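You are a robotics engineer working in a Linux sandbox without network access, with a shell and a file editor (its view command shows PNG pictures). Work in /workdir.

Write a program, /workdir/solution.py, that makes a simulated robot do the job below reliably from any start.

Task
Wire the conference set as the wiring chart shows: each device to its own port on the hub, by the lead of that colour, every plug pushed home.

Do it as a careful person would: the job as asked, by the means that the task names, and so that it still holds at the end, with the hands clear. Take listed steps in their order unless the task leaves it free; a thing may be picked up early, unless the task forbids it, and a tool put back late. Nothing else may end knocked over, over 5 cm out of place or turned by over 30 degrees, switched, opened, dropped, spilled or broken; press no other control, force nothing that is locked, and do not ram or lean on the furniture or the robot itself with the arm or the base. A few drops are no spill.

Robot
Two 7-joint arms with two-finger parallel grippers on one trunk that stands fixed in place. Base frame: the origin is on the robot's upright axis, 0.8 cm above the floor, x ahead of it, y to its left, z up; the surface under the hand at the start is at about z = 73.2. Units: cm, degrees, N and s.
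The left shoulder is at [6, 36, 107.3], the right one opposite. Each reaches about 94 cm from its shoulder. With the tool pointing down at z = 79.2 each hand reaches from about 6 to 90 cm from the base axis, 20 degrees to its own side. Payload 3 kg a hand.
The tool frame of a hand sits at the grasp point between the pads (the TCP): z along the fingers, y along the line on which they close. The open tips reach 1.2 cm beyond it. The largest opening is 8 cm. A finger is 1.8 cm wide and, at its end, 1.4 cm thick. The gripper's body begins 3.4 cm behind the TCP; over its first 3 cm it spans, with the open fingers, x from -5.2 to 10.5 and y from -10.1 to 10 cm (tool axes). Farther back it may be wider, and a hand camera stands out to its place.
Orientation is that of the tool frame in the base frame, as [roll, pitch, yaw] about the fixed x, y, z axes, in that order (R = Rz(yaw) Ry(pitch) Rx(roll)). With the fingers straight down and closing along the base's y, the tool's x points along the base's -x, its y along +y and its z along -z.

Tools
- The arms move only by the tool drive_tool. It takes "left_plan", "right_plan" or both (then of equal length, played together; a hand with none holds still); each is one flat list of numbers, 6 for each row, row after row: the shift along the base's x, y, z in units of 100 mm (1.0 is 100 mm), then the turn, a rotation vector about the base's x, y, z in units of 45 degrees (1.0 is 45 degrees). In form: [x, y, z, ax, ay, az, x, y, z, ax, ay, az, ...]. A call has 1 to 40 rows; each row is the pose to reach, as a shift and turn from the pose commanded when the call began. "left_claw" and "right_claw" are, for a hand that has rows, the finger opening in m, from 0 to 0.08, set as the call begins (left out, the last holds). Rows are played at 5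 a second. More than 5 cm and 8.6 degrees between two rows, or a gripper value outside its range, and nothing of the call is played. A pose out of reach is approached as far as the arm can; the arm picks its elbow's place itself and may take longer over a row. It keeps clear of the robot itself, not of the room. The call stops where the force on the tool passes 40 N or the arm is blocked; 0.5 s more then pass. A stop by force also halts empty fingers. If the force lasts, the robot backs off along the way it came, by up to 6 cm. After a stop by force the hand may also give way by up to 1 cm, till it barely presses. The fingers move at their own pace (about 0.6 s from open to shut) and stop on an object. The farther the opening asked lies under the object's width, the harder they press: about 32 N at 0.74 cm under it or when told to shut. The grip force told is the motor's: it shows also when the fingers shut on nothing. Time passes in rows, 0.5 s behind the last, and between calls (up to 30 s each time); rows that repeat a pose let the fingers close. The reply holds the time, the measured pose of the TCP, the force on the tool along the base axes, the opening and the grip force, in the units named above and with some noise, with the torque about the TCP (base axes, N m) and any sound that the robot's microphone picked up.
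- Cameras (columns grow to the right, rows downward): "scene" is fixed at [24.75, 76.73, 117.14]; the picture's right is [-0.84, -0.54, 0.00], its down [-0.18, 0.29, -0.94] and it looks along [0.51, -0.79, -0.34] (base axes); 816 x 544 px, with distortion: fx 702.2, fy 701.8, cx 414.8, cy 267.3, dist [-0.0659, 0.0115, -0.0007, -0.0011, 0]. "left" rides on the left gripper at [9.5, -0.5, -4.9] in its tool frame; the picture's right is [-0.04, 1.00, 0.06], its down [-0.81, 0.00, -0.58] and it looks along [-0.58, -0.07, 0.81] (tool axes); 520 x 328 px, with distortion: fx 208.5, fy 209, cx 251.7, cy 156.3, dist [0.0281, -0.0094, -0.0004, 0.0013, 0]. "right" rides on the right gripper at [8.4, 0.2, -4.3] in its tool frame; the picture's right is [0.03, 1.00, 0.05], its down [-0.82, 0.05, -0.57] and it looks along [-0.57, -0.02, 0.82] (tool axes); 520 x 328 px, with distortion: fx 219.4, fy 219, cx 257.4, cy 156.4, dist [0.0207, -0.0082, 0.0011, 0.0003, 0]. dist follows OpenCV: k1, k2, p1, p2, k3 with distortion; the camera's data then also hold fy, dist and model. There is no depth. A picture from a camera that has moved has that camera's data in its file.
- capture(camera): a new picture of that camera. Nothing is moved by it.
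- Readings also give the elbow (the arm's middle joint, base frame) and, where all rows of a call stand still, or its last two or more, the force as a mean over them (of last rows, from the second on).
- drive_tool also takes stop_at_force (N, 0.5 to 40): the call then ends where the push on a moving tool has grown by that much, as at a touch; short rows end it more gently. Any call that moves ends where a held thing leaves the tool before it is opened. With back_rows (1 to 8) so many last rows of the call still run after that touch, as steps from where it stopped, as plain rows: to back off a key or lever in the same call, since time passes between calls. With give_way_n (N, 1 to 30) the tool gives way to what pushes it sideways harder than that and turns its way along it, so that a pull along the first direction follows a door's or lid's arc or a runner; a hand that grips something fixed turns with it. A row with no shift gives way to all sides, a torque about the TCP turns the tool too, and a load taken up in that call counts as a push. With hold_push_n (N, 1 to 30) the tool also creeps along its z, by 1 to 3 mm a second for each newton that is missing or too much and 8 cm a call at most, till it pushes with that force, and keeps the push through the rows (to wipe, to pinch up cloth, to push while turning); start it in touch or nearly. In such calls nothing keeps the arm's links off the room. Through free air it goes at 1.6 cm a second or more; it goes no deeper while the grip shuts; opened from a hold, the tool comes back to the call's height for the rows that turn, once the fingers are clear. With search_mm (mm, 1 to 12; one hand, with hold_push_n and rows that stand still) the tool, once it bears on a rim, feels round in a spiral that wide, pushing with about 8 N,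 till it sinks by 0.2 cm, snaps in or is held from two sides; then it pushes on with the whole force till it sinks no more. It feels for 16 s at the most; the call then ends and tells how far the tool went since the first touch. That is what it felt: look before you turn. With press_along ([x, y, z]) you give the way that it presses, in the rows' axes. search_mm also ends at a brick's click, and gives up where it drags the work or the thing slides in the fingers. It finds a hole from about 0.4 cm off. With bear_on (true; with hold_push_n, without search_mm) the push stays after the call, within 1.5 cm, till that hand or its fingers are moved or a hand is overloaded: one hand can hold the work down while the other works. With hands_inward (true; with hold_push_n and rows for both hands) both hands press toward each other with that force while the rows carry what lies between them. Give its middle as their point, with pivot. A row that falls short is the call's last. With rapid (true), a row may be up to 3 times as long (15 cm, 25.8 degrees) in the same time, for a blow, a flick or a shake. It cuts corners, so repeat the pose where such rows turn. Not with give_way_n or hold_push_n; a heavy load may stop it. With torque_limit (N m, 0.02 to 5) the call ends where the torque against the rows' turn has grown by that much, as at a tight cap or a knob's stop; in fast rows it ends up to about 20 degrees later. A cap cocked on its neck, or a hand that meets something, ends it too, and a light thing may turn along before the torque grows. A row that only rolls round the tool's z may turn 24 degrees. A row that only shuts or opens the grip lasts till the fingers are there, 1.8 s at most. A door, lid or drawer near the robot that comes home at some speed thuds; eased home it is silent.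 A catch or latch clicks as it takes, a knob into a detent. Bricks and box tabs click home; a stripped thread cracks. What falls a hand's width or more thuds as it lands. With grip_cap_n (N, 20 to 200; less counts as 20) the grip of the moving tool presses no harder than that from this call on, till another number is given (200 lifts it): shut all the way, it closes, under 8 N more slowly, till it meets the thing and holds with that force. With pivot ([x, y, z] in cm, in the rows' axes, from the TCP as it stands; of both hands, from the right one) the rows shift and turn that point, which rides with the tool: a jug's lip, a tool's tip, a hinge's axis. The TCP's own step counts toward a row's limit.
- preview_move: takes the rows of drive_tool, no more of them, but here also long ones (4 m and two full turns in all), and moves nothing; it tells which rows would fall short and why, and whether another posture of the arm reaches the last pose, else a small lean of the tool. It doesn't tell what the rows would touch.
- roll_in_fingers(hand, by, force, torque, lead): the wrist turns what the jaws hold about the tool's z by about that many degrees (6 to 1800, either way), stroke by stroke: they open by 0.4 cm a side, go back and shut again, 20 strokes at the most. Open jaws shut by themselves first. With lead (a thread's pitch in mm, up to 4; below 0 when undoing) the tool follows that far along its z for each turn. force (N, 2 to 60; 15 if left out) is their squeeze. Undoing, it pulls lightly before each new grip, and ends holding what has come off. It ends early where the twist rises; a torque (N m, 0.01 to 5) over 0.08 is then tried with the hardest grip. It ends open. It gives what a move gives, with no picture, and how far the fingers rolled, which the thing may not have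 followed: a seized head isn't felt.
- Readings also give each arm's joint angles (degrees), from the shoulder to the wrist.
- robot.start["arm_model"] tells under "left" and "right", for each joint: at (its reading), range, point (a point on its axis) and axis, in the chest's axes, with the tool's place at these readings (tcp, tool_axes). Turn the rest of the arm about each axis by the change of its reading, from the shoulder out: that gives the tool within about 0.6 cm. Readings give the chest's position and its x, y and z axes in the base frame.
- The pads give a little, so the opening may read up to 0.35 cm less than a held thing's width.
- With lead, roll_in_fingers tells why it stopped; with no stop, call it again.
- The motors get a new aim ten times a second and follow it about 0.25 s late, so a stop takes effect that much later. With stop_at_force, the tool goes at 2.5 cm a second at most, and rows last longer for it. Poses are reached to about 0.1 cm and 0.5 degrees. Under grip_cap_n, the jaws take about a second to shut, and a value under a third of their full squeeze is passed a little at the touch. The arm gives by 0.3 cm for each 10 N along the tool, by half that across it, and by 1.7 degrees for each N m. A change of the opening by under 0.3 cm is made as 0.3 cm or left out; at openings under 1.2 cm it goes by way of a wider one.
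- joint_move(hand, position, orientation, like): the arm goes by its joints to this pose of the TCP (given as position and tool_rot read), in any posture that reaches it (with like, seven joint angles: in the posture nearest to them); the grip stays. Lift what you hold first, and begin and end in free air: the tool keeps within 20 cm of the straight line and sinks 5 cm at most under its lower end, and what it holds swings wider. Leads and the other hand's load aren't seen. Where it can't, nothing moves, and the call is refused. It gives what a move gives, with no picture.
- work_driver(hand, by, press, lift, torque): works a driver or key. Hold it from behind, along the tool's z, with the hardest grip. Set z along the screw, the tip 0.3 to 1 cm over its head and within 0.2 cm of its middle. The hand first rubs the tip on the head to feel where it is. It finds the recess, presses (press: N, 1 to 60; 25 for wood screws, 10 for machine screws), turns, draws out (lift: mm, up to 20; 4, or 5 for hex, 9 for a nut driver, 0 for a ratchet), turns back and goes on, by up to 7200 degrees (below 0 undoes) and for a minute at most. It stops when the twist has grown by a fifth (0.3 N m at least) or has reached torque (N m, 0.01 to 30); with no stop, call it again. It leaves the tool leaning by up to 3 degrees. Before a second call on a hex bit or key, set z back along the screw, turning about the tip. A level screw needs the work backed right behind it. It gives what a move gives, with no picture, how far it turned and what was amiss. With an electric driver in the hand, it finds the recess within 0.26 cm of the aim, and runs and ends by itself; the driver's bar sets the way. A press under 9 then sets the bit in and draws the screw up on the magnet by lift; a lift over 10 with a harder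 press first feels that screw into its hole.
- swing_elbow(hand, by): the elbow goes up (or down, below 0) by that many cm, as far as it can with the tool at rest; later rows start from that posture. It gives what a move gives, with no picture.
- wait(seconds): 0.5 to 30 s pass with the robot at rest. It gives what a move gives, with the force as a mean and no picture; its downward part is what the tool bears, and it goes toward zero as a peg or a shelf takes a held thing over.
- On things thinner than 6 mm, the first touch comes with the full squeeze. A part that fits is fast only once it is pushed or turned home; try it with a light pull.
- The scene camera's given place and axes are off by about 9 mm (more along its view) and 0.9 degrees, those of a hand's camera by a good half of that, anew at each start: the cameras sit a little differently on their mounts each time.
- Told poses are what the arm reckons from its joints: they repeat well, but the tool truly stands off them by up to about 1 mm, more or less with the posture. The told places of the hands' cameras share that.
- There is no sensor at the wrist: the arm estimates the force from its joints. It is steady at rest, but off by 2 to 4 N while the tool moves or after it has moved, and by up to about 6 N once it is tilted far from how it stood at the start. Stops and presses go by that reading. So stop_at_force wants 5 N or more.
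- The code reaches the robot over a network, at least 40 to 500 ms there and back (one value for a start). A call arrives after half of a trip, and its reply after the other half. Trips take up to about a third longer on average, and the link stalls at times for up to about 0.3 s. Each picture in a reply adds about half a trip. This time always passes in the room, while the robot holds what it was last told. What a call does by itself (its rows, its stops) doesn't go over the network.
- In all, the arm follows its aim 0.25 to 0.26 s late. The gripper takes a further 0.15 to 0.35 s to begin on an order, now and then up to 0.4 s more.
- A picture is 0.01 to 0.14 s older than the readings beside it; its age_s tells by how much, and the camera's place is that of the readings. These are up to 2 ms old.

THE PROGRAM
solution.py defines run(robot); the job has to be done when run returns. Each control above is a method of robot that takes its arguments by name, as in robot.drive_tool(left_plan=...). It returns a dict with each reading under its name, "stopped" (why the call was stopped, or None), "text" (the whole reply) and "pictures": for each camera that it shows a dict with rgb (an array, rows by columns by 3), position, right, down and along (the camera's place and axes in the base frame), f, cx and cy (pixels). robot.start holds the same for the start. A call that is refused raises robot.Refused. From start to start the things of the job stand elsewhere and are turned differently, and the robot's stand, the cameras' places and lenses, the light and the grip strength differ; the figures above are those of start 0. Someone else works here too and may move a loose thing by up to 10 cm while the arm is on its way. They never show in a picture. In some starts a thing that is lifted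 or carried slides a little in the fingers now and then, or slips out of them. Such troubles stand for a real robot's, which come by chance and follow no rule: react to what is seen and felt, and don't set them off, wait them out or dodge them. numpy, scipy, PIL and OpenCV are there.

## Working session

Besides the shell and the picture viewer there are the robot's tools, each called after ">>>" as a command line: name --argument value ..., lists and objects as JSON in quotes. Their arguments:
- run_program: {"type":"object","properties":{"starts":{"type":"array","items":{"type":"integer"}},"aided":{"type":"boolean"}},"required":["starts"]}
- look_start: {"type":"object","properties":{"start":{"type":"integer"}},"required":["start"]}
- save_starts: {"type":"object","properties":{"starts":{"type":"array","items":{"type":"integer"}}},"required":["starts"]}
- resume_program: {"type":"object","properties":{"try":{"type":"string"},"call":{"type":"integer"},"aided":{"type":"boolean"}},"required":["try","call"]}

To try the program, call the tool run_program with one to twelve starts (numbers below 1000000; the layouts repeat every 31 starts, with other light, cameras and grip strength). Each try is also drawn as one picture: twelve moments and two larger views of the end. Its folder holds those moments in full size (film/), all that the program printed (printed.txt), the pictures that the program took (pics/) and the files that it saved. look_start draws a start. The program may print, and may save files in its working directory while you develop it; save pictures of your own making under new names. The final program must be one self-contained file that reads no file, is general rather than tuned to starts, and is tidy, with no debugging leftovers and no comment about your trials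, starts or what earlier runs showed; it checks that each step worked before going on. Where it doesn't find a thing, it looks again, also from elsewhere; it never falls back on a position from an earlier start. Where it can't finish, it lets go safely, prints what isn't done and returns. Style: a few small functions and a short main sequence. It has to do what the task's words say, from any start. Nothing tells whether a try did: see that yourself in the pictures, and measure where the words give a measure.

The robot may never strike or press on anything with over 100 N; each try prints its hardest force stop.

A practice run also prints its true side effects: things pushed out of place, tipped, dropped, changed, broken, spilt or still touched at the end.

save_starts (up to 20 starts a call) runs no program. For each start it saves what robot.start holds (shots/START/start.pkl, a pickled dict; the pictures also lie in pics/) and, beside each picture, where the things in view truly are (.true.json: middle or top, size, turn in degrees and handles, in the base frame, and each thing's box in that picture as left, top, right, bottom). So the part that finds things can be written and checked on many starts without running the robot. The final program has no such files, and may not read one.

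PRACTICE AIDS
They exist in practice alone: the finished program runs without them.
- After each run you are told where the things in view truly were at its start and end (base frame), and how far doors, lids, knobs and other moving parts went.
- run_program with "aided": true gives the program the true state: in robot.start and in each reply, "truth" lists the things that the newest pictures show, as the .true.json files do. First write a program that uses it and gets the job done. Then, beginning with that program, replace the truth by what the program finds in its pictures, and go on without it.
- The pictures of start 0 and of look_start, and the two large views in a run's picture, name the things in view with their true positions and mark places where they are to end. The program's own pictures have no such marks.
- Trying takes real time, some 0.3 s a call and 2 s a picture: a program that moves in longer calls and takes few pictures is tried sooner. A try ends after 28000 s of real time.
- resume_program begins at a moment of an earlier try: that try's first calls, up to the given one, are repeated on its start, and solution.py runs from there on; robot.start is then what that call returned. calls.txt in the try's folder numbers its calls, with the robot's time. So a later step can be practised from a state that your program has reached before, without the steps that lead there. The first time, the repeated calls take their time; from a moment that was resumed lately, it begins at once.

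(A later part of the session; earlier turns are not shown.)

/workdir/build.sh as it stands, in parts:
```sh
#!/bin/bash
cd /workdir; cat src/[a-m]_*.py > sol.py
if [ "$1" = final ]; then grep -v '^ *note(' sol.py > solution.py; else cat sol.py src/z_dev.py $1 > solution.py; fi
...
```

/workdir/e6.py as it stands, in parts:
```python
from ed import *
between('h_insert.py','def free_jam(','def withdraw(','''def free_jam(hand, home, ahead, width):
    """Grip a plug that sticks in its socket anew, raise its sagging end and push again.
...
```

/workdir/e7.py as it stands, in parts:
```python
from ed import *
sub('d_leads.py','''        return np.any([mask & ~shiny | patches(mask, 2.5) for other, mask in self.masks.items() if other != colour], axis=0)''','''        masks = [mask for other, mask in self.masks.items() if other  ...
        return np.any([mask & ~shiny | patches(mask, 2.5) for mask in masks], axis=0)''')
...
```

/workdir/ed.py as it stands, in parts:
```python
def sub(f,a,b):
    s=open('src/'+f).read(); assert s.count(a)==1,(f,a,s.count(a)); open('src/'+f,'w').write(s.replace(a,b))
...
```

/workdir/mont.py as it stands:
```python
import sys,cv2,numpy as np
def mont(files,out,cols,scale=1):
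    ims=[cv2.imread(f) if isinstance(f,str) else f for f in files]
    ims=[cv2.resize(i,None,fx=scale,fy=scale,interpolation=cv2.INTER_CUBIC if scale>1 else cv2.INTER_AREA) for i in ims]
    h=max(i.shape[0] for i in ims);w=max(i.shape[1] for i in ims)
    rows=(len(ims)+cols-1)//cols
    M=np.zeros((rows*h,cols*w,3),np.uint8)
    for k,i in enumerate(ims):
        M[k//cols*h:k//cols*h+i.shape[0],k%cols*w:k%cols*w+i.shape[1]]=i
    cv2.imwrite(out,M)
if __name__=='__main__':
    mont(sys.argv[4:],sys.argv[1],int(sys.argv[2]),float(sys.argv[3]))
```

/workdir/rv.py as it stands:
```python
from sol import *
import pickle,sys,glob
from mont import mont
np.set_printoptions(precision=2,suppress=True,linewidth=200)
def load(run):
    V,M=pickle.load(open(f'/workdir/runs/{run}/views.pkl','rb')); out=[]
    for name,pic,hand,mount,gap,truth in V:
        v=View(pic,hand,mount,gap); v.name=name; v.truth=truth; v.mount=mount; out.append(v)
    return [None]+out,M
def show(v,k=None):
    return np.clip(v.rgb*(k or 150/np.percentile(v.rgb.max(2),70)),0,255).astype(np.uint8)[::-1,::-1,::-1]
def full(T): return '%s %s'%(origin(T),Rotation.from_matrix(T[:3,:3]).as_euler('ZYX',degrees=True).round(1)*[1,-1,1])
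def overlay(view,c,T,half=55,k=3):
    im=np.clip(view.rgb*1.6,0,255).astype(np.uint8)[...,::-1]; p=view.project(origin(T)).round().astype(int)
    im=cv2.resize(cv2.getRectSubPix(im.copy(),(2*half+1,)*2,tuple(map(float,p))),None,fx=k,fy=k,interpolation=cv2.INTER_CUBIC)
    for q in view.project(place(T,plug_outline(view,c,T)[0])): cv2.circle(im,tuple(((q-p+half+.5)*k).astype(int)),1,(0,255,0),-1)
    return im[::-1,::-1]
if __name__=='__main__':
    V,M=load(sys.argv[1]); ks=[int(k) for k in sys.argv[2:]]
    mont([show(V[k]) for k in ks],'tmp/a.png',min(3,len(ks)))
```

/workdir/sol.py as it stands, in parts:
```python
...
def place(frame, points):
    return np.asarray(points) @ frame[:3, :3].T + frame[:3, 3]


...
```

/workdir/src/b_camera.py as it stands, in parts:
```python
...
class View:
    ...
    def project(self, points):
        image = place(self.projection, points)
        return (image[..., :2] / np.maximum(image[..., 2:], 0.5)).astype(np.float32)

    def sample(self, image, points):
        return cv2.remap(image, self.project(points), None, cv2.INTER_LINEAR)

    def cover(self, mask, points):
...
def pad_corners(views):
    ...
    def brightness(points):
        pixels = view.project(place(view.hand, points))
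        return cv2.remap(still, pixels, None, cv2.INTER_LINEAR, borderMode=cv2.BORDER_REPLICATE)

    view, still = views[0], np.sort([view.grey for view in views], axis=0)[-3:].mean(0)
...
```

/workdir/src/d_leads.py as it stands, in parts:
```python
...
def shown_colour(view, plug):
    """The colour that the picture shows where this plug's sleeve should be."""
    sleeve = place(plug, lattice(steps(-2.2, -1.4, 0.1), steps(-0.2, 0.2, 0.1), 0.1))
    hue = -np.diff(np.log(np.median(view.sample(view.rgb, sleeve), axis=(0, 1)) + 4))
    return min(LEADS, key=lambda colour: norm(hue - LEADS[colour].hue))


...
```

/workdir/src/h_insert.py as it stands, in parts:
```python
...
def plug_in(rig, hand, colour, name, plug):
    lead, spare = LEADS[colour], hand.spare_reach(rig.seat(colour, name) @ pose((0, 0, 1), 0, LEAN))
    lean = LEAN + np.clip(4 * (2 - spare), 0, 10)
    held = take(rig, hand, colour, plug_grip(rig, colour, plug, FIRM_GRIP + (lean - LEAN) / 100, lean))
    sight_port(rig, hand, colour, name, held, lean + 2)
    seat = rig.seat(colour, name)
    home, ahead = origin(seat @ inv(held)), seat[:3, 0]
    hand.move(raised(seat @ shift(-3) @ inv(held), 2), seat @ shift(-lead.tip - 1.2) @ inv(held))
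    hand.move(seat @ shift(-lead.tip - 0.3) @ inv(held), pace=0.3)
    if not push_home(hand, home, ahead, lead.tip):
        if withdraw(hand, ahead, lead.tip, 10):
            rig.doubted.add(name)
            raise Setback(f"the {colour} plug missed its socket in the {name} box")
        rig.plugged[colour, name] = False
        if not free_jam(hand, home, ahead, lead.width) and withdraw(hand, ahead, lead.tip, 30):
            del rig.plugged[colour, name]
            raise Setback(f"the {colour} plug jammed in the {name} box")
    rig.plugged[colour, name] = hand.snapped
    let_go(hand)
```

View /workdir/tmp/a.png

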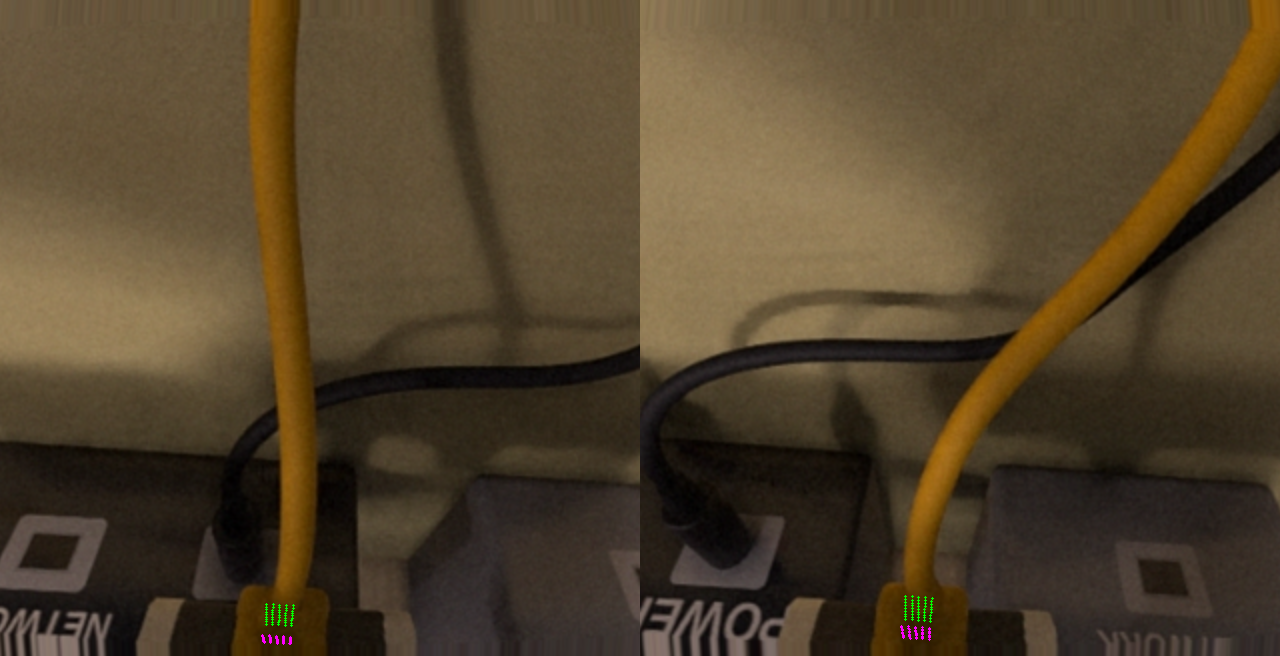

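```bash
cd /workdir; python3 - <<'E'
from ed import *
sub('b_camera.py','''    def sample(self, image, points):
        return cv2.remap(image, self.project(points), None, cv2.INTER_LINEAR)
''','''    def sample(self, image, points, border=cv2.BORDER_CONSTANT):
        return cv2.remap(image, self.project(points), None, cv2.INTER_LINEAR, borderMode=border)
''')
sub('b_camera.py','''        pixels = view.project(place(view.hand, points))
        return cv2.remap(still, pixels, None, cv2.INTER_LINEAR, borderMode=cv2.BORDER_REPLICATE)
''','''        return view.sample(still, place(view.hand, points), cv2.BORDER_REPLICATE)
''')
sub('d_leads.py','view.sample(view.rgb, sleeve), axis','view.sample(view.rgb, sleeve, cv2.BORDER_REPLICATE), axis')
E
SKIP="unwind" W=150 ./sm.sh 056_start137 300 1150; grep -n -B3 -A3 "left the tool" runs/056_start137/trace.txt | cut -c1-170
```

```text
362 #48 loose bla [6 39] 99 bla [12 5] -80 yel [19 -10] 81 yel [17 -46] -89 blu [11 -44] -82 blu [7 -9] 96 red [19 -2] -72 red [8 31] 105
362 #48 hoist red [8 31] 105 to [7 -32] -90 left 1.95   #49 hov p-8.2 m0.94 E(-0.17 -0.07 -0.03 p-5.2) gap 1.61
405 #49 EVENT ['(row 4: joint 1 at its end ; short by 0.7 cm and 0.0 degrees)'] None <6.97 -22.20 26.15|-90.4 24.6 0.4>
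406 #49 SETBACK the left hand fell short
416 #49 EVENT ['heard: thud'] None <7.83 18.73 11.64|60.2 15.2 0.6>
427 #49 unwound [-31. 12. 10. 115. -3. 53. -19.] None
442 #53 loose bla [4 39] 98 bla [10 4] -79 yel [17 -46] -87 yel [19 -10] 81 blu [11 -44] -81 blu [7 -9] 95 red [7 15] 13 red [3 -4] -40
442 #53 hoist red [3 -4] -40 to [7 0] 90 right 1.45   #54 hov p-0.6 m0.90 E(-0.41 0.04 -0.17 p4.4) gap 1.61
508 #58 loose bla [10 4] -77 bla [4 39] 98 yel [17 -46] -88 yel [19 -10] 79 blu [11 -44] -80 blu [7 -9] 95 red [8 -35] -77 red [7 0] 93   #59 hov p0.3 m0.91 E(-0.20 0.09 -0.06 p0.3)
516 #59 INJECT -9 gap 1.07 port hub
528 #60 held black ERR <-0.05 0.12 0.14|179.9 13.0 0.1> press 0.26 home [-0.15 -0.07 -0.14] 31.98 F thumb 0.60 [-0.3 -0.06 -0.1 ] [-31.4 -3. 1.9] 1.04 F thumb 0.50 [0.48 0.11 0.18] [-30. -5.2 1.1] 1.07 F thumb 3.55 [-2.09 -0.27 -0.12] [-30.9 -4.3 2.2] 0.81 F thumb 0.40 [-0.14 0.04 -0.05] [-8.3 -1.9 1.3] 1.07 T
645 #64 loose bla [5 34] 112 yel [19 -10] 82 yel [17 -46] -87 blu [11 -44] -81 blu [7 -9] 96 red [8 -35] -77 red [7 0] 93
645 #64 fetch black [5 34] 112 to [13 38] 62 left 1.30 [-4. -1.] gap 0.21
691 #68 loose bla [11 36] 98 yel [17 -46] -88 yel [19 -10] 81 blu [11 -44] -80 blu [7 -9] 96 red [8 -35] -78 red [7 0] 91   #69 hov p0.4 m0.91 E(0.00 -0.05 -0.05 p0.4)
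703 #69 INJECT 7 gap 1.09 port power
716 #70 held black ERR <-0.06 0.11 -0.01|179.2 -2.0 -0.2> press 0.85 search [-0.27 -0.08 -0.13] F home [ 0.07 -0.02 -0.16] 26.98 T
768 #74 loose yel [19 -10] 82 yel [17 -46] -88 blu [11 -44] -81 blu [7 -9] 96 red [8 -35] -78 red [7 0] 92
768 #74 hoist yellow [17 -46] -88 to [5 24] 100 right 1.45   #75 hov p-0.9 m0.95 E(0.09 -0.13 -0.12 p-0.9) gap 1.43
838 #79 loose yel [11 -12] -95 yel [5 23] 106 blu [11 -44] -81 blu [7 -9] 95 red [8 -35] -77 red [7 0] 92
838 #79 hoist yellow [11 -12] -95 to [9 6] -90 left 1.45   #80 hov p-9.1 m0.81 E(0.65 -0.09 -0.34 p8.8) gap 1.43
859 #80 EVENT ['heard: thud'] stopped in row 8 (left hand): the held thing left the tool <11.08 -10.54 16.72|-94.7 22.9 0.5>
859 #80 SETBACK the left hand met something or lost what it held
880 #84 loose yel [11 -13] -89 yel [5 21] 113 blu [11 -44] -81 blu [7 -9] 95 red [8 -35] -78 red [7 0] 95
880 #84 hoist yellow [11 -13] -89 to [9 6] -90 left 1.95   #85 hov p-10.1 m0.89 E(-0.01 -0.10 -0.00 p-9.1) gap 1.43
903 #85 EVENT [] stopped in row 4 (left hand): the held thing left the tool <11.38 -12.95 12.31|-89.0 18.0 0.1>
903 #85 SETBACK the left hand met something or lost what it held
924 #89 loose yel [12 -14] -86 yel [5 21] 112 blu [11 -44] -80 blu [7 -9] 95 red [8 -35] -78 red [7 0] 93
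924 #89 hoist yellow [12 -14] -86 to [9 6] -90 left 1.95   #90 hov p-6.9 m0.93 E(0.07 -0.13 -0.10 p-6.9) gap 1.43
995 #94 loose yel [9 6] -88 yel [9 40] 96 blu [11 -44] -81 blu [7 -9] 94 red [8 -35] -78 red [7 0] 93   #95 hov p-5.4 m0.95 E(0.01 -0.04 0.01 p-5.4)
1006 #95 INJECT -7 gap 1.40 port hub
1018 #96 held yellow ERR <-0.16 -0.02 -0.03|0.8 -7.1 0.3> press 0.69 home [-0.34 -0.14 0.07] 32.63 F thumb 0.60 [-0.09 -0.03 -0.09] [-10.4 -0.8 -1.3] 1.43 T
1079 #100 loose yel [9 30] 103 blu [11 -44] -81 blu [7 -9] 94 red [8 -35] -78 red [7 0] 93   #101 hov p-8.3 m0.95 E(-0.19 0.04 0.06 p-8.3)
1092 #101 INJECT -9 gap 1.40 port network
1105 #102 held yellow ERR <-0.13 -0.10 0.06|-0.9 -9.9 -0.3> press 0.83 home [-0.79 -0.18 -0.14] 34.25 F
421-853.4 #80 l nudge<take<hoist<lay_out cmd [ 0.   0.  -0.6] <10.83 -12.25 1.44|-89.1 12.2 0.0> F [2. 2. 1.] T [-0.2  0.   0.1] g 2.57  
422-854.9 #80 l set_gap<take<hoist<lay_out cmd [0. 0. 0.] <10.80 -12.25 1.42|-89.1 12.2 -0.1> F [1. 1. 3.] T [-0.2  0.1  0. ] g 1.43  
423-856.7 #80 l move<take<hoist<lay_out cmd [0.06 0.1  5.03] <10.90 -12.07 6.44|-89.0 12.7 -0.1> F [ 1.  1. -1.] T [-0.1  0.  -0.1] g 1.43  
424:858.8 #80 l move<hoist<lay_out<repeat cmd [-0.49 19.27 27.44] <11.08 -10.54 16.72|-94.7 22.9 0.5> F [ 1.  1. -2.] T [-0.2  0.   0. ] g 0.0  stopped in row 8 (left han
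425-860.0 #80 l set_gap<let_go<recover<repeat cmd [0. 0. 0.] <11.09 -10.52 16.72|-94.7 22.9 0.5> F [ 1.  1. -1.] T [-0.2 -0.   0. ] g 1.2  
426-861.0 #80 l move<let_go<recover<repeat cmd [0. 0. 3.] <11.09 -10.50 19.69|-94.6 22.9 0.5> F [ 0.  1. -1.] T [-0.2 -0.  -0.1] g 1.2  
427-862.0 #80 l move<let_go<recover<repeat cmd [0. 0. 0.] <11.08 -10.50 19.66|-94.7 22.9 0.5> F [ 0.  1. -1.] T [-0.2 -0.1 -0.1] g 1.2  
--
438-898.3 #85 l nudge<take<hoist<lay_out cmd [ 0.   0.  -0.6] <11.32 -12.98 1.93|-92.8 11.3 -0.2> F [ 1.  2. -2.] T [-0.3  0.1  0.2] g 2.57  
439-899.7 #85 l set_gap<take<hoist<lay_out cmd [0. 0. 0.] <11.32 -12.98 1.93|-92.8 11.3 -0.2> F [ 1.  2. -2.] T [-0.3  0.1  0.1] g 1.43  
440-901.6 #85 l move<take<hoist<lay_out cmd [-0.01  0.05  5.02] <11.29 -12.86 6.91|-92.8 11.3 -0.2> F [ 1.  1. -2.] T [-0.2  0.1 -0.1] g 1.43  
441:903.1 #85 l move<hoist<lay_out<repeat cmd [-0.75 19.3  27.47] <11.38 -12.95 12.31|-89.0 18.0 0.1> F [ 1.  0. -1.] T [-0.2  0.1 -0. ] g 0.0  stopped in row 4 (left han
442-904.3 #85 l set_gap<let_go<recover<repeat cmd [0. 0. 0.] <11.39 -12.95 12.31|-89.0 18.0 0.1> F [ 1.  1. -1.] T [-0.2  0.1 -0. ] g 1.2  
443-905.8 #85 l move<let_go<recover<repeat cmd [0. 0. 3.] <11.40 -12.94 15.31|-89.0 18.0 0.1> F [-1.  2. -3.] T [-0.3 -0.1 -0.1] g 1.2  
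444-906.8 #85 l move<let_go<recover<repeat cmd [0.   0.   2.69] <11.35 -12.93 18.04|-89.1 18.0 0.1> F [ 1.  1. -1.] T [-0.2 -0.  -0. ] g 1.2  
```

```bash
cd /workdir; grep -c "hoist\|fetch" runs/0[2-5]*/log.txt | awk -F: '{n++; s+=$2} END {print n, s}'; grep "left the tool" runs/*/log.txt | sed -E 's/stopped in row//; s/: the held thing left the tool//; s/runs.//; s/.log.txt:/ /' | cut -c1-140
```

```text
89 615
017_start33 1342 #135 EVENT []  5 (left hand); the commanded pose is now the measured one <6.89 -38.32 5.55|-86.0 14.1 0.0>
017_start38 1711 #168 EVENT []  6 (left hand); the commanded pose is now the measured one <5.53 3.29 6.41|-93.7 14.0 0.1>
026_start110 2769 #273 EVENT []  3 (left hand); the commanded pose is now the measured one <20.91 -20.32 3.85|-0.4 13.5 0.1>
029_start71  657 #75 EVENT ['heard: thud']  6 (left hand); the commanded pose is now the measured one <5.83 -35.24 14.84|-85.9 18.6 0.1>
033_start51 1027 #96 EVENT []  4 (left hand); the commanded pose is now the measured one <20.89 20.53 3.55|0.1 14.3 0.5>
037_start71  719 #60 EVENT []  2 (left hand); the commanded pose is now the measured one <23.55 34.87 4.88|0.2 12.5 -0.0>
038_start51  664 #59 EVENT []  2 (right hand); the commanded pose is now the measured one <20.82 8.05 3.67|-0.5 11.6 -0.6>
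038_start71  696 #60 EVENT []  1 (left hand); the commanded pose is now the measured one <24.11 34.90 4.93|-0.2 12.7 -0.4>
040_start125 1034 #106 EVENT ['heard: thud']  10 (left hand); the commanded pose is now the measured one <10.48 3.88 15.42|16.5 20.9 0.0>
040_start125 1078 #111 EVENT ['heard: thud']  10 (left hand); the commanded pose is now the measured one <11.86 5.45 13.33|18.4 19.1 0.1>
040_start125 1118 #116 EVENT []  5 (left hand); the commanded pose is now the measured one <13.41 6.94 6.35|70.0 14.1 -0.1>
056_start137  859 #80 EVENT ['heard: thud']  8 (left hand); the commanded pose is now the measured one <11.08 -10.54 16.72|-94.7 22.9 0.5>
056_start137  903 #85 EVENT []  4 (left hand); the commanded pose is now the measured one <11.38 -12.95 12.31|-89.0 18.0 0.1>
056_start148  579 #64 EVENT []  2 (left hand); the commanded pose is now the measured one <23.60 8.49 4.83|0.1 13.8 -0.1>
```

```bash
cd /workdir; python3 rv.py 056_start137 80 85 90; python3 - <<'E'
import cv2,numpy as np
a=cv2.imread('/workdir/tmp/a.png')
ms=[cv2.imread('/workdir/runs/056_start137/map%02d.png'%k) for k in (7,8)]
m=np.hstack(ms); m=cv2.resize(m,(a.shape[1],m.shape[0]*a.shape[1]//m.shape[1]))
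cv2.imwrite('/workdir/tmp/a.png',np.vstack([a,m]))
E
```

```text
(no output)
```

View /workdir/tmp/a.png

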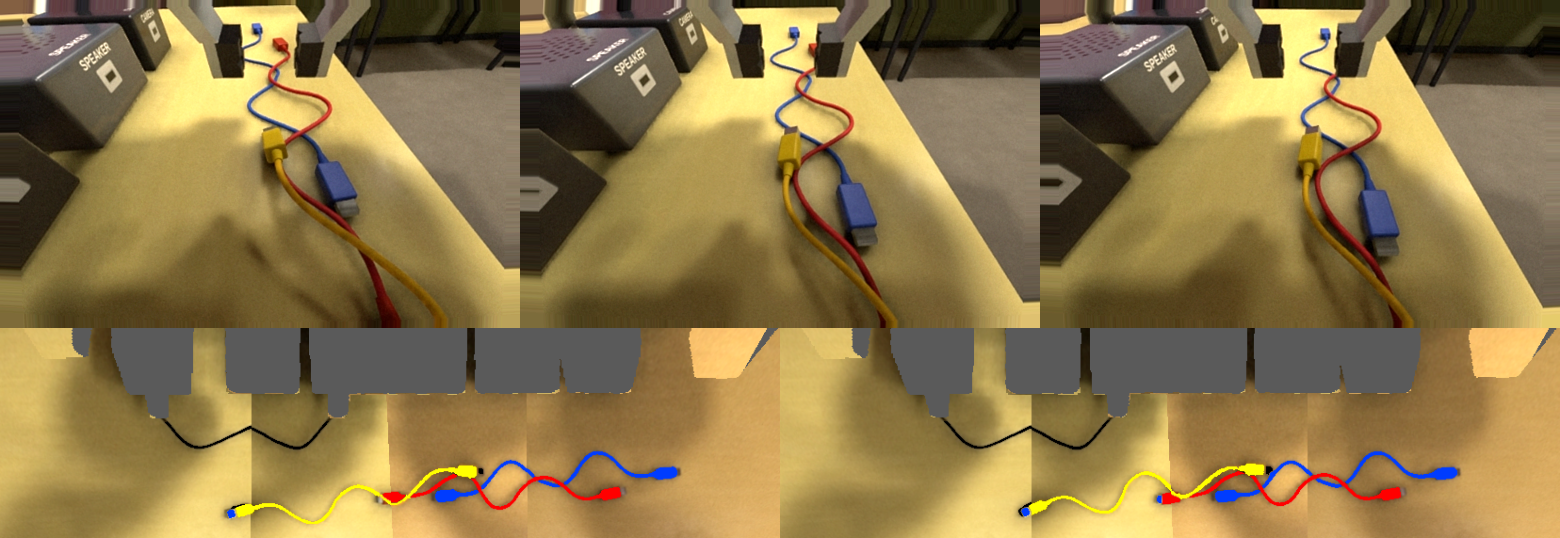

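```bash
cd /workdir; python3 - <<'E'
from ed import *
sub('h_insert.py','''            del rig.plugged[colour, name]
''','''            del rig.plugged[colour, name]
            rig.doubted.add(name)
''')
import re,glob
for f in sorted(glob.glob('src/[a-m]_*.py')):
    s=open(f).read().strip('\n')+'\n'
    s=re.sub(r'\n+(# -{20})',r'\n\n\n\1',s)
    if 'a_geo' not in f: s='\n\n'+s
    open(f,'w').write(s)
E
./build.sh final; awk 'length>120' solution.py; grep -n -B3 '^# ----' solution.py | grep -v '^--' | cut -c1-60 | awk 'NR%4!=1' | tr '\n' '|' | cut -c1-900; echo; python3 -m pyflakes solution.py 2>&1 | head; wc -l solution.py; grep -n "note(" solution.py; python3 - <<'E'
import ast
t=ast.parse(open('/workdir/solution.py').read())
for f in ast.walk(t):
    if isinstance(f,ast.FunctionDef):
        st={n.id for n in ast.walk(f) if isinstance(n,ast.Name) and isinstance(n.ctx,ast.Store)}|{a.arg for a in f.args.args}
        ld={n.id for n in ast.walk(f) if isinstance(n,ast.Name) and isinstance(n.ctx,ast.Load)}
        if st-ld-{'_','self'}: print(f.name,st-ld-{'_','self'})
names=[n.id for n in ast.walk(t) if isinstance(n,ast.Name) and isinstance(n.ctx,ast.Load)]+[n.attr for n in ast.walk(t) if isinstance(n,ast.Attribute)]
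print([f.name for f in ast.walk(t) if isinstance(f,ast.FunctionDef) and f.name not in names])
print([n.id for a in t.body if isinstance(a,ast.Assign) for n in ast.walk(a.targets[0]) if isinstance(n,ast.Name) and n.id not in names])
E
```

```text
18-|19-|20:# -------------------------------------------------------|55-|56-|57:# -------------------------------------------------------|126-|127-|128:# ------------------------------------------------------|246-|247-|248:# ------------------------------------------------------|349-|350-|351:# ------------------------------------------------------|549-|550-|551:# ------------------------------------------------------|735-|736-|737:# ------------------------------------------------------|841-|842-|843:# ------------------------------------------------------|1083-|1084-|1085:# -----------------------------------------------------|1173-|1174-|1175:# -----------------------------------------------------|

python3.13: No module named pyflakes
1322 solution.py
['run', '__init__', '__init__', '__init__', '__init__']
[]
```

>>> run_program --starts '[155,156,157,158,159,160,161,162,163,164,165,166]'

```text
start 155: the program ran to its end; ended at 1548 s after 778 calls; force stops 0; side effects: none; picture: runs/057_start155/film.png
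truly, at the start (base frame, cm): yellow lead middle [71.4, -23.1, 73.6]; yellow plug middle [71.8, -5.3, 74.0], turned -8.0 degrees; yellow plug middle [66.9, -40.2, 74.0], turned 172.0 degrees; black lead middle [70.2, 13.5, 73.6]; black plug middle [68.8, 31.1, 73.9], turned -2.0 degrees; black plug middle [67.4, -3.8, 73.9], turned 178.0 degrees; red lead middle [80.1, 24.4, 73.6]; red plug middle [80.9, 41.9, 73.9], turned -8.0 degrees; red plug middle [76.0, 7.3, 73.9], turned 172.0 degrees; blue lead middle [58.3, -14.2, 73.6]; blue plug middle [60.1, 3.3, 73.9], turned -13.0 degrees; blue plug middle [52.5, -30.8, 73.9], turned 167.0 degrees; speakerphone middle [82.4, -19.5, 76.3], turned -98.0 degrees; camera stand middle [79.3, -33.6, 80.5], turned -113.0 degrees
truly, at the end (base frame, cm): yellow lead middle [72.7, 13.0, 74.8]; yellow plug middle [79.9, 4.3, 76.7], turned -102.0 degrees; yellow plug middle [82.8, 20.3, 76.7], turned -100.0 degrees; black lead middle [76.0, 23.8, 74.7]; black plug middle [80.7, 9.7, 76.7], turned -102.0 degrees; black plug middle [85.2, 35.4, 76.7], turned -100.0 degrees; red lead middle [68.2, -17.2, 75.2]; red plug middle [72.7, -31.3, 76.9], turned -111.0 degrees; red plug middle [77.9, -6.4, 76.7], turned -99.0 degrees; blue lead middle [68.2, -8.0, 74.8]; blue plug middle [78.8, -1.0, 76.7], turned -101.0 degrees; blue plug middle [75.8, -18.1, 76.7], turned -100.0 degrees; camera stand middle [79.4, -33.9, 80.5], turned -110.0 degrees; speakerphone middle [82.7, -19.4, 76.3], turned -100.0 degrees; power unit middle [92.2, 34.2, 76.4], turned -100.0 degrees

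start 156: the program ran to its end; ended at 1449 s after 801 calls; force stops 0; side effects: none; picture: runs/057_start156/film.png
truly, at the start (base frame, cm): yellow lead middle [77.9, -14.1, 74.3]; yellow plug middle [72.6, 2.9, 74.6], turned 13.0 degrees; yellow plug middle [80.6, -31.4, 74.6], turned -167.0 degrees; black lead middle [61.0, 32.2, 74.3]; black plug middle [58.1, 49.6, 74.6], turned 2.0 degrees; black plug middle [59.6, 14.7, 74.6], turned -178.0 degrees; red lead middle [70.3, 28.7, 74.2]; red plug middle [67.1, 46.0, 74.5], turned 4.0 degrees; red plug middle [69.4, 11.1, 74.5], turned -176.0 degrees; blue lead middle [64.8, -17.8, 74.2]; blue plug middle [61.7, -0.5, 74.5], turned 3.0 degrees; blue plug middle [63.6, -35.3, 74.5], turned -177.0 degrees; network box middle [82.1, 27.6, 77.1], turned -88.0 degrees; power unit middle [80.2, 41.3, 77.1], turned -82.0 degrees; conference hub middle [82.9, 8.7, 77.3], turned -88.0 degrees
truly, at the end (base frame, cm): yellow lead middle [67.2, 17.5, 75.6]; yellow plug middle [75.9, 26.7, 77.3], turned -83.0 degrees; yellow plug middle [77.8, 10.6, 77.4], turned -84.0 degrees; black lead middle [67.9, 27.3, 75.7]; black plug middle [74.1, 40.5, 77.4], turned -83.0 degrees; black plug middle [77.0, 15.9, 77.3], turned -84.0 degrees; red lead middle [72.8, -13.6, 75.8]; red plug middle [78.9, -0.2, 77.5], turned -82.0 degrees; red plug middle [81.9, -25.3, 77.4], turned -83.0 degrees; blue lead middle [70.0, -4.4, 75.4]; blue plug middle [78.2, 5.2, 77.3], turned -85.0 degrees; blue plug middle [80.3, -11.7, 77.3], turned -83.0 degrees; power unit middle [81.1, 41.4, 77.1], turned -83.0 degrees; network box middle [82.8, 27.5, 77.1], turned -83.0 degrees; camera stand middle [89.0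, -24.4, 81.2], turned -83.0 degrees

start 157: the program ran to its end; ended at 1533 s after 820 calls; force stops 0; side effects: none; picture: runs/057_start157/film.png
truly, at the start (base frame, cm): yellow lead middle [65.7, -4.7, 73.8]; yellow plug middle [58.2, 11.3, 74.1], turned 12.0 degrees; yellow plug middle [70.8, -21.4, 74.1], turned -158.0 degrees; black lead middle [59.4, 39.2, 73.7]; black plug middle [52.4, 55.4, 74.0], turned 17.0 degrees; black plug middle [62.4, 21.9, 74.0], turned -163.0 degrees; red lead middle [68.6, 38.8, 73.7]; red plug middle [66.0, 56.2, 74.0], turned 2.0 degrees; red plug middle [67.1, 21.3, 74.0], turned -178.0 degrees; blue lead middle [68.3, -3.3, 73.7]; blue plug middle [71.9, 13.9, 74.0], turned -15.0 degrees; blue plug middle [61.5, -19.8, 74.0], turned 175.0 degrees; camera stand middle [84.3, -15.2, 80.6], turned -81.0 degrees; speakerphone middle [84.0, -2.6, 76.4], turned -86.0 degrees
truly, at the end (base frame, cm): yellow lead middle [65.2, 27.8, 75.0]; yellow plug middle [74.2, 36.8, 76.8], turned -85.0 degrees; yellow plug middle [75.4, 20.3, 76.8], turned -86.0 degrees; black lead middle [66.3, 36.9, 74.7]; black plug middle [74.8, 25.8, 76.8], turned -88.0 degrees; black plug middle [73.2, 49.1, 76.8], turned -85.0 degrees; red lead middle [69.0, -3.5, 75.2]; red plug middle [76.1, 9.5, 76.8], turned -85.0 degrees; red plug middle [78.0, -15.5, 76.8], turned -86.0 degrees; blue lead middle [67.2, 5.2, 74.9]; blue plug middle [75.6, 15.0, 76.8], turned -86.0 degrees; blue plug middle [77.1, -3.1, 76.8], turned -86.0 degrees; power unit middle [80.2, 49.6, 76.5], turned -86.0 degrees; network box middle [81.1, 37.4, 76.5], turned -86.0 degrees

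start 158: the program ran to its end; ended at 1569 s after 849 calls; force stops 1, the hardest at 40 N; side effects: none; picture: runs/057_start158/film.png
truly, at the start (base frame, cm): yellow lead middle [68.7, -25.7, 74.6]; yellow plug middle [69.5, -7.9, 74.9], turned -9.0 degrees; yellow plug middle [63.8, -42.7, 74.9], turned 171.0 degrees; black lead middle [65.2, 19.0, 74.5]; black plug middle [60.9, 36.7, 74.9], turned 2.0 degrees; black plug middle [65.6, 1.3, 74.9], turned -179.0 degrees; red lead middle [63.5, 19.5, 74.7]; red plug middle [67.8, 36.2, 74.8], turned -13.0 degrees; red plug middle [55.6, 3.7, 74.8], turned 166.0 degrees; blue lead middle [60.1, -22.8, 74.5]; blue plug middle [58.2, -5.2, 74.8], turned -1.0 degrees; blue plug middle [57.6, -40.1, 74.8], turned 179.0 degrees; camera stand middle [78.4, -34.8, 81.5], turned -91.0 degrees; power unit middle [79.4, 30.2, 77.4], turned -87.0 degrees; speakerphone middle [80.2, -22.1, 77.3], turned -89.0 degrees; network box middle [80.0, 17.9, 77.4], turned -89.0 degrees
truly, at the end (base frame, cm): yellow lead middle [66.2, 10.1, 75.7]; yellow plug middle [74.8, 1.4, 77.7], turned -95.0 degrees; yellow plug middle [75.5, 18.0, 77.7], turned -92.0 degrees; black lead middle [67.5, 18.9, 75.6]; black plug middle [74.9, 6.8, 77.6], turned -95.0 degrees; black plug middle [75.7, 30.3, 77.6], turned -91.0 degrees; red lead middle [66.0, -21.7, 76.1]; red plug middle [74.2, -9.5, 77.6], turned -92.0 degrees; red plug middle [73.2, -34.5, 77.6], turned -92.0 degrees; blue lead middle [64.9, -12.6, 75.7]; blue plug middle [74.4, -4.1, 77.6], turned -92.0 degrees; blue plug middle [73.7, -21.8, 77.6], turned -92.0 degrees; camera stand middle [80.4, -34.8, 81.5], turned -92.0 degrees; power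 unit middle [82.8, 30.2, 77.4], turned -92.0 degrees; speakerphone middle [80.9, -22.0, 77.3], turned -92.0 degrees; network box middle [82.3, 17.8, 77.4], turned -92.0 degrees
setback: the yellow plug missed its socket in the network box

start 159: the program ran to its end; ended at 1564 s after 812 calls; force stops 2, the hardest at 40 N; side effects: none; picture: runs/057_start159/film.png
truly, at the start (base frame, cm): yellow lead middle [79.0, -10.2, 73.4]; yellow plug middle [72.6, 5.8, 73.8], turned 23.0 degrees; yellow plug middle [86.6, -26.6, 73.8], turned -157.0 degrees; black lead middle [60.4, 31.1, 73.4]; black plug middle [52.0, 46.6, 73.8], turned 22.0 degrees; black plug middle [64.9, 14.1, 73.8], turned -158.0 degrees; red lead middle [64.2, 38.7, 73.5]; red plug middle [57.9, 55.1, 73.7], turned 14.0 degrees; red plug middle [66.3, 21.3, 73.8], turned -168.0 degrees; blue lead middle [70.0, -10.5, 73.4]; blue plug middle [59.0, 3.2, 73.7], turned 32.0 degrees; blue plug middle [77.5, -26.4, 73.7], turned -148.0 degrees; speakerphone middle [85.4, 0.7, 76.2], turned -75.0 degrees; camera stand middle [88.8, -14.0, 80.4], turned -90.0 degrees; network box middle [77.3, 39.9, 76.3], turned -81.0 degrees; power unit middle [72.9, 54.2, 76.3], turned -89.0 degrees
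truly, at the end (base frame, cm): yellow lead middle [64.6, 27.2, 74.6]; yellow plug middle [74.6, 22.8, 76.6], turned -78.0 degrees; yellow plug middle [71.0, 38.3, 76.5], turned -77.0 degrees; black lead middle [63.0, 38.6, 74.9]; black plug middle [67.3, 52.7, 76.5], turned -77.0 degrees; black plug middle [73.2, 28.0, 76.5], turned -77.0 degrees; red lead middle [73.8, -3.3, 75.0]; red plug middle [83.6, -15.6, 76.6], turned -77.0 degrees; red plug middle [77.0, 12.2, 76.5], turned -76.0 degrees; blue lead middle [69.0, 6.4, 74.6]; blue plug middle [75.7, 17.5, 76.5], turned -77.0 degrees; blue plug middle [80.0, -0.5, 76.5], turned -77.0 degrees; power unit middle [74.3, 54.3, 76.3], turned -77.0 degrees; network box middle [77.7, 39.8, 76.3], turned -77.0 degrees

start 160: the program ran to its end; ended at 1571 s after 799 calls; force stops 1, the hardest at 40 N; side effects: none; picture: runs/057_start160/film.png
truly, at the start (base frame, cm): yellow lead middle [78.9, -11.0, 75.0]; yellow plug middle [73.6, 5.7, 75.4], turned 15.0 degrees; yellow plug middle [82.5, -28.5, 75.4], turned -165.0 degrees; black lead middle [65.1, 31.2, 75.0]; black plug middle [62.1, 48.4, 75.3], turned 4.0 degrees; black plug middle [64.8, 13.6, 75.3], turned -176.0 degrees; red lead middle [70.0, 43.8, 75.0]; red plug middle [73.7, 61.3, 75.3], turned -8.0 degrees; red plug middle [69.1, 26.7, 75.3], turned 172.0 degrees; blue lead middle [74.2, -10.5, 75.0]; blue plug middle [66.3, 5.2, 75.3], turned 20.0 degrees; blue plug middle [78.3, -27.6, 75.3], turned -160.0 degrees; network box middle [80.3, 38.1, 77.8], turned -70.0 degrees; power unit middle [77.4, 51.0, 77.8], turned -79.0 degrees; conference hub middle [84.9, 17.6, 78.0], turned -82.0 degrees
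truly, at the end (base frame, cm): yellow lead middle [67.8, 26.8, 76.2]; yellow plug middle [77.8, 19.3, 78.1], turned -83.0 degrees; yellow plug middle [75.1, 37.5, 78.1], turned -81.0 degrees; black lead middle [67.9, 36.6, 76.1]; black plug middle [76.8, 24.7, 78.1], turned -85.0 degrees; black plug middle [73.1, 50.4, 78.1], turned -82.0 degrees; red lead middle [73.6, -5.2, 76.6]; red plug middle [79.1, 8.5, 78.0], turned -81.0 degrees; red plug middle [82.8, -17.9, 78.1], turned -82.0 degrees; blue lead middle [70.4, 3.9, 76.2]; blue plug middle [78.3, 13.9, 78.1], turned -82.0 degrees; blue plug middle [80.8, -3.6, 78.1], turned -84.0 degrees; power unit middle [80.2, 51.4, 77.8], turned -82.0 degrees; network box middle [82.0, 38.5, 77.8], turned -82.0 degrees

start 161: the program ran to its end; ended at 1963 s after 903 calls; force stops 0; side effects: none; picture: runs/057_start161/film.png
truly, at the start (base frame, cm): yellow lead middle [71.3, -22.7, 74.0]; yellow plug middle [67.0, -5.4, 74.4], turned 7.0 degrees; yellow plug middle [71.5, -40.4, 74.4], turned -173.0 degrees; black lead middle [60.1, 20.4, 74.0]; black plug middle [59.0, 38.0, 74.3], turned -3.0 degrees; black plug middle [57.0, 3.1, 74.3], turned 177.0 degrees; red lead middle [71.9, 24.9, 74.0]; red plug middle [72.7, 42.6, 74.3], turned -4.0 degrees; red plug middle [70.2, 7.8, 74.3], turned 176.0 degrees; blue lead middle [64.3, -20.1, 74.0]; blue plug middle [57.6, -3.9, 74.3], turned 16.0 degrees; blue plug middle [66.9, -37.5, 74.3], turned -164.0 degrees; camera stand middle [82.6, -37.4, 80.9], turned -99.0 degrees; speakerphone middle [83.7, -21.4, 76.7], turned -88.0 degrees; network box middle [80.8, 17.2, 76.8], turned -95.0 degrees; power unit middle [80.0, 30.7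, 76.8], turned -77.0 degrees
truly, at the end (base frame, cm): yellow lead middle [66.2, 7.6, 75.8]; yellow plug middle [75.4, 16.8, 77.1], turned -87.0 degrees; yellow plug middle [76.1, 0.3, 77.1], turned -88.0 degrees; black lead middle [67.4, 17.9, 75.4]; black plug middle [74.6, 30.6, 77.1], turned -88.0 degrees; black plug middle [75.6, 5.8, 77.1], turned -88.0 degrees; red lead middle [69.9, -23.8, 75.6]; red plug middle [77.4, -37.8, 77.1], turned -89.0 degrees; red plug middle [76.3, -10.4, 77.1], turned -87.0 degrees; blue lead middle [68.9, -11.6, 75.5]; blue plug middle [76.6, -21.7, 77.1], turned -89.0 degrees; blue plug middle [76.1, -5.1, 77.1], turned -87.0 degrees; camera stand middle [84.4, -37.6, 80.9], turned -88.0 degrees; power unit middle [81.7, 30.9, 76.8], turned -88.0 degrees; network box middle [82.3, 17.1, 76.8], turned -88.0 degrees
setback: the blue plug missed its socket in the hub box

start 162: the program ran to its end; ended at 1581 s after 852 calls; force stops 0; side effects: none; picture: runs/057_start162/film.png
truly, at the start (base frame, cm): yellow lead middle [71.4, -28.1, 73.7]; yellow plug middle [69.8, -10.3, 74.1], turned -1.0 degrees; yellow plug middle [68.9, -45.6, 74.1], turned 179.0 degrees; black lead middle [70.8, 12.4, 73.9]; black plug middle [72.0, 29.9, 74.1], turned -12.0 degrees; black plug middle [65.6, -4.4, 74.1], turned 170.0 degrees; red lead middle [75.6, 18.7, 73.9]; red plug middle [75.0, 36.3, 74.0], turned -4.0 degrees; red plug middle [72.2, 1.5, 74.0], turned 175.0 degrees; blue lead middle [66.4, -37.3, 73.7]; blue plug middle [65.2, -20.3, 74.0], turned 7.0 degrees; blue plug middle [69.6, -54.9, 74.0], turned -173.0 degrees; power unit middle [86.5, 23.2, 76.6], turned -99.0 degrees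; network box middle [88.0, 11.6, 76.6], turned -100.0 degrees; camera stand middle [78.3, -41.9, 80.7], turned -95.0 degrees; speakerphone middle [80.5, -26.8, 76.5], turned -99.0 degrees
truly, at the end (base frame, cm): yellow lead middle [70.4, 6.2, 75.2]; yellow plug middle [81.3, 12.8, 76.9], turned -100.0 degrees; yellow plug middle [78.5, -3.6, 76.9], turned -99.0 degrees; black lead middle [73.2, 14.2, 75.1]; black plug middle [82.9, 23.8, 76.8], turned 81.0 degrees; black plug middle [79.3, 1.9, 76.8], turned 79.0 degrees; red lead middle [66.9, -26.4, 75.5]; red plug middle [72.0, -40.8, 76.8], turned -100.0 degrees; red plug middle [76.5, -14.3, 76.8], turned -95.0 degrees; blue lead middle [66.4, -16.5, 75.1]; blue plug middle [77.4, -8.9, 76.8], turned -97.0 degrees; blue plug middle [74.6, -25.8, 76.8], turned -100.0 degrees; camera stand middle [79.1, -42.0, 80.7], turned -100.0 degrees; speakerphone middle [81.6, -27.0, 76.5], turned -100.0 degrees

start 163: the program ran to its end; ended at 1529 s after 871 calls; force stops 0; side effects: none; picture: runs/057_start163/film.png
truly, at the start (base frame, cm): yellow lead middle [79.0, -7.8, 74.4]; yellow plug middle [73.3, 9.1, 74.8], turned 12.0 degrees; yellow plug middle [80.7, -25.4, 74.8], turned -168.0 degrees; black lead middle [71.2, 49.9, 74.4]; black plug middle [76.8, 66.6, 74.8], turned -9.0 degrees; black plug middle [71.1, 32.1, 74.8], turned 171.0 degrees; red lead middle [71.4, 41.8, 74.5]; red plug middle [64.5, 58.6, 74.7], turned 11.0 degrees; red plug middle [70.9, 24.3, 74.7], turned -169.0 degrees; blue lead middle [70.1, -5.9, 74.4]; blue plug middle [65.2, 11.0, 74.7], turned 9.0 degrees; blue plug middle [70.9, -23.4, 74.7], turned -171.0 degrees; camera stand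 middle [90.9, -13.6, 81.4], turned -78.0 degrees; speakerphone middle [91.6, -0.3, 77.2], turned -81.0 degrees
truly, at the end (base frame, cm): yellow lead middle [71.3, 31.8, 76.5]; yellow plug middle [78.4, 39.5, 77.6], turned -81.0 degrees; yellow plug middle [81.2, 21.1, 77.6], turned -82.0 degrees; black lead middle [70.4, 38.4, 75.8]; black plug middle [76.0, 52.9, 77.5], turned -81.0 degrees; black plug middle [80.3, 26.4, 77.5], turned -82.0 degrees; red lead middle [76.7, -3.0, 75.9]; red plug middle [86.8, -14.3, 77.5], turned -81.0 degrees; red plug middle [82.9, 10.3, 77.6], turned -80.0 degrees; blue lead middle [74.2, 5.6, 75.6]; blue plug middle [81.9, 15.7, 77.5], turned -82.0 degrees; blue plug middle [84.7, -1.4, 77.5], turned -81.0 degrees; power unit middle [83.0, 54.1, 77.3], turned -81.0 degrees; network box middle [85.1, 40.6, 77.3], turned -81.0 degrees
setback: the left hand met something or lost what it held

start 164: the program ran to its end; ended at 1575 s after 753 calls; force stops 1, the hardest at 40 N; side effects: none; picture: runs/057_start164/film.png
truly, at the start (base frame, cm): yellow lead middle [58.4, -1.7, 74.3]; yellow plug middle [54.0, 15.6, 74.7], turned 8.0 degrees; yellow plug middle [58.7, -19.4, 74.7], turned -172.0 degrees; black lead middle [62.8, 36.4, 74.3]; black plug middle [59.0, 53.6, 74.6], turned 6.0 degrees; black plug middle [62.4, 18.8, 74.6], turned -174.0 degrees; red lead middle [67.2, 40.8, 74.3]; red plug middle [62.6, 57.8, 74.6], turned 9.0 degrees; red plug middle [67.8, 23.3, 74.6], turned -171.0 degrees; blue lead middle [71.2, -2.2, 74.3]; blue plug middle [71.8, 15.3, 74.6], turned -9.0 degrees; blue plug middle [66.5, -19.2, 74.6], turned 171.0 degrees; speakerphone middle [80.6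, -5.7, 77.0], turned -83.0 degrees; camera stand middle [82.2, -21.7, 81.2], turned -95.0 degrees
truly, at the end (base frame, cm): yellow lead middle [64.4, 28.2, 75.7]; yellow plug middle [73.2, 38.0, 77.4], turned -87.0 degrees; yellow plug middle [74.2, 19.5, 77.4], turned -87.0 degrees; black lead middle [66.0, 38.1, 75.4]; black plug middle [73.6, 25.0, 77.4], turned -90.0 degrees; black plug middle [72.1, 51.9, 77.3], turned -87.0 degrees; red lead middle [69.3, -7.2, 76.4]; red plug middle [76.3, -22.3, 77.5], turned -87.0 degrees; red plug middle [74.6, 8.7, 77.4], turned -86.0 degrees; blue lead middle [66.1, 3.7, 75.6]; blue plug middle [74.3, 14.1, 77.4], turned -87.0 degrees; blue plug middle [75.4, -5.8, 77.4], turned -87.0 degrees; power unit middle [79.3, 52.4, 77.1], turned -87.0 degrees; network box middle [80.0, 38.4, 77.1], turned -87.0 degrees; camera stand middle [83.3, -21.9, 81.2], turned -87.0 degrees

start 165: the program ran to its end; ended at 1426 s after 713 calls; force stops 0; side effects: none; picture: runs/057_start165/film.png
truly, at the start (base frame, cm): yellow lead middle [76.1, -10.0, 74.7]; yellow plug middle [74.1, 7.6, 75.1], turned 1.0 degrees; yellow plug middle [74.9, -27.7, 75.1], turned -179.0 degrees; black lead middle [60.8, 37.6, 74.7]; black plug middle [56.2, 54.6, 75.0], turned 8.0 degrees; black plug middle [61.3, 20.0, 75.0], turned -172.0 degrees; red lead middle [68.1, 41.2, 74.7]; red plug middle [66.3, 58.7, 75.0], turned 1.0 degrees; red plug middle [66.8, 23.8, 75.0], turned -179.0 degrees; blue lead middle [67.7, -4.6, 74.7]; blue plug middle [62.6, 12.2, 75.0], turned 10.0 degrees; blue plug middle [68.8, -22.2, 75.0], turned -170.0 degrees; camera stand middle [85.6, -14.9, 81.6], turned -83.0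 degrees; speakerphone middle [84.2, -2.1, 77.4], turned -83.0 degrees; network box middle [77.0, 38.2, 77.6], turned -83.0 degrees; power unit middle [76.0, 51.7, 77.6], turned -94.0 degrees
truly, at the end (base frame, cm): yellow lead middle [65.1, 28.0, 76.1]; yellow plug middle [74.8, 20.2, 77.8], turned -84.0 degrees; yellow plug middle [72.8, 37.7, 77.9], turned -83.0 degrees; black lead middle [65.2, 37.5, 76.2]; black plug middle [71.1, 51.1, 77.8], turned -83.0 degrees; black plug middle [74.0, 25.6, 77.8], turned -84.0 degrees; red lead middle [70.0, -3.9, 76.3]; red plug middle [75.8, 9.4, 77.8], turned -83.0 degrees; red plug middle [78.6, -15.6, 77.8], turned -84.0 degrees; blue lead middle [67.1, 4.9, 76.0]; blue plug middle [75.2, 14.8, 77.8], turned -84.0 degrees; blue plug middle [77.2, -2.9, 77.8], turned -84.0 degrees; power unit middle [78.0, 51.9, 77.6], turned -83.0 degrees; network box middle [79.6, 38.5, 77.6], turned -83.0 degrees

start 166: the program ran to its end; ended at 1450 s after 775 calls; force stops 0; side effects: none; picture: runs/057_start166/film.png
truly, at the start (base frame, cm): yellow lead middle [64.0, -26.8, 73.3]; yellow plug middle [65.8, -9.5, 73.7], turned -11.0 degrees; yellow plug middle [57.5, -42.9, 73.7], turned 163.0 degrees; black lead middle [74.0, 27.0, 73.3]; black plug middle [80.0, 43.1, 73.6], turned -24.0 degrees; black plug middle [65.6, 11.9, 73.6], turned 164.0 degrees; red lead middle [73.8, 15.5, 73.3]; red plug middle [76.2, 32.6, 73.6], turned -13.0 degrees; red plug middle [67.4, -0.5, 73.6], turned 165.0 degrees; blue lead middle [69.7, -17.3, 73.3]; blue plug middle [73.3, 0.0, 73.6], turned -24.0 degrees; blue plug middle [62.3, -33.2, 73.6], turned 160.0 degrees; network box middle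 [83.3, 12.9, 76.1], turned -102.0 degrees; speakerphone middle [77.1, -26.3, 76.0], turned -103.0 degrees; camera stand middle [73.2, -39.8, 80.2], turned -87.0 degrees; power unit middle [88.6, 27.4, 76.1], turned -104.0 degrees
truly, at the end (base frame, cm): yellow lead middle [68.7, 7.0, 74.5]; yellow plug middle [75.7, -3.1, 76.4], turned -103.0 degrees; yellow plug middle [79.2, 13.7, 76.4], turned -101.0 degrees; black lead middle [72.6, 16.8, 74.8]; black plug middle [81.9, 28.7, 76.4], turned -101.0 degrees; black plug middle [76.7, 2.2, 76.4], turned -102.0 degrees; red lead middle [63.2, -24.6, 74.9]; red plug middle [68.3, -38.5, 76.4], turned -102.0 degrees; red plug middle [73.3, -13.7, 76.5], turned -99.0 degrees; blue lead middle [64.3, -15.4, 74.3]; blue plug middle [71.0, -25.1, 76.4], turned -101.0 degrees; blue plug middle [74.5, -8.4, 76.4], turned -101.0 degrees; camera stand middle [75.3, -39.9, 80.2], turned -101.0 degrees; speakerphone middle [78.0, -26.5, 76.0], turned -101.0 degrees; power unit middle [88.9, 27.3, 76.1], turned -101.0 degrees; desk calendar middle [100.5, -57.7, 79.5], turned -74.0 degrees
```

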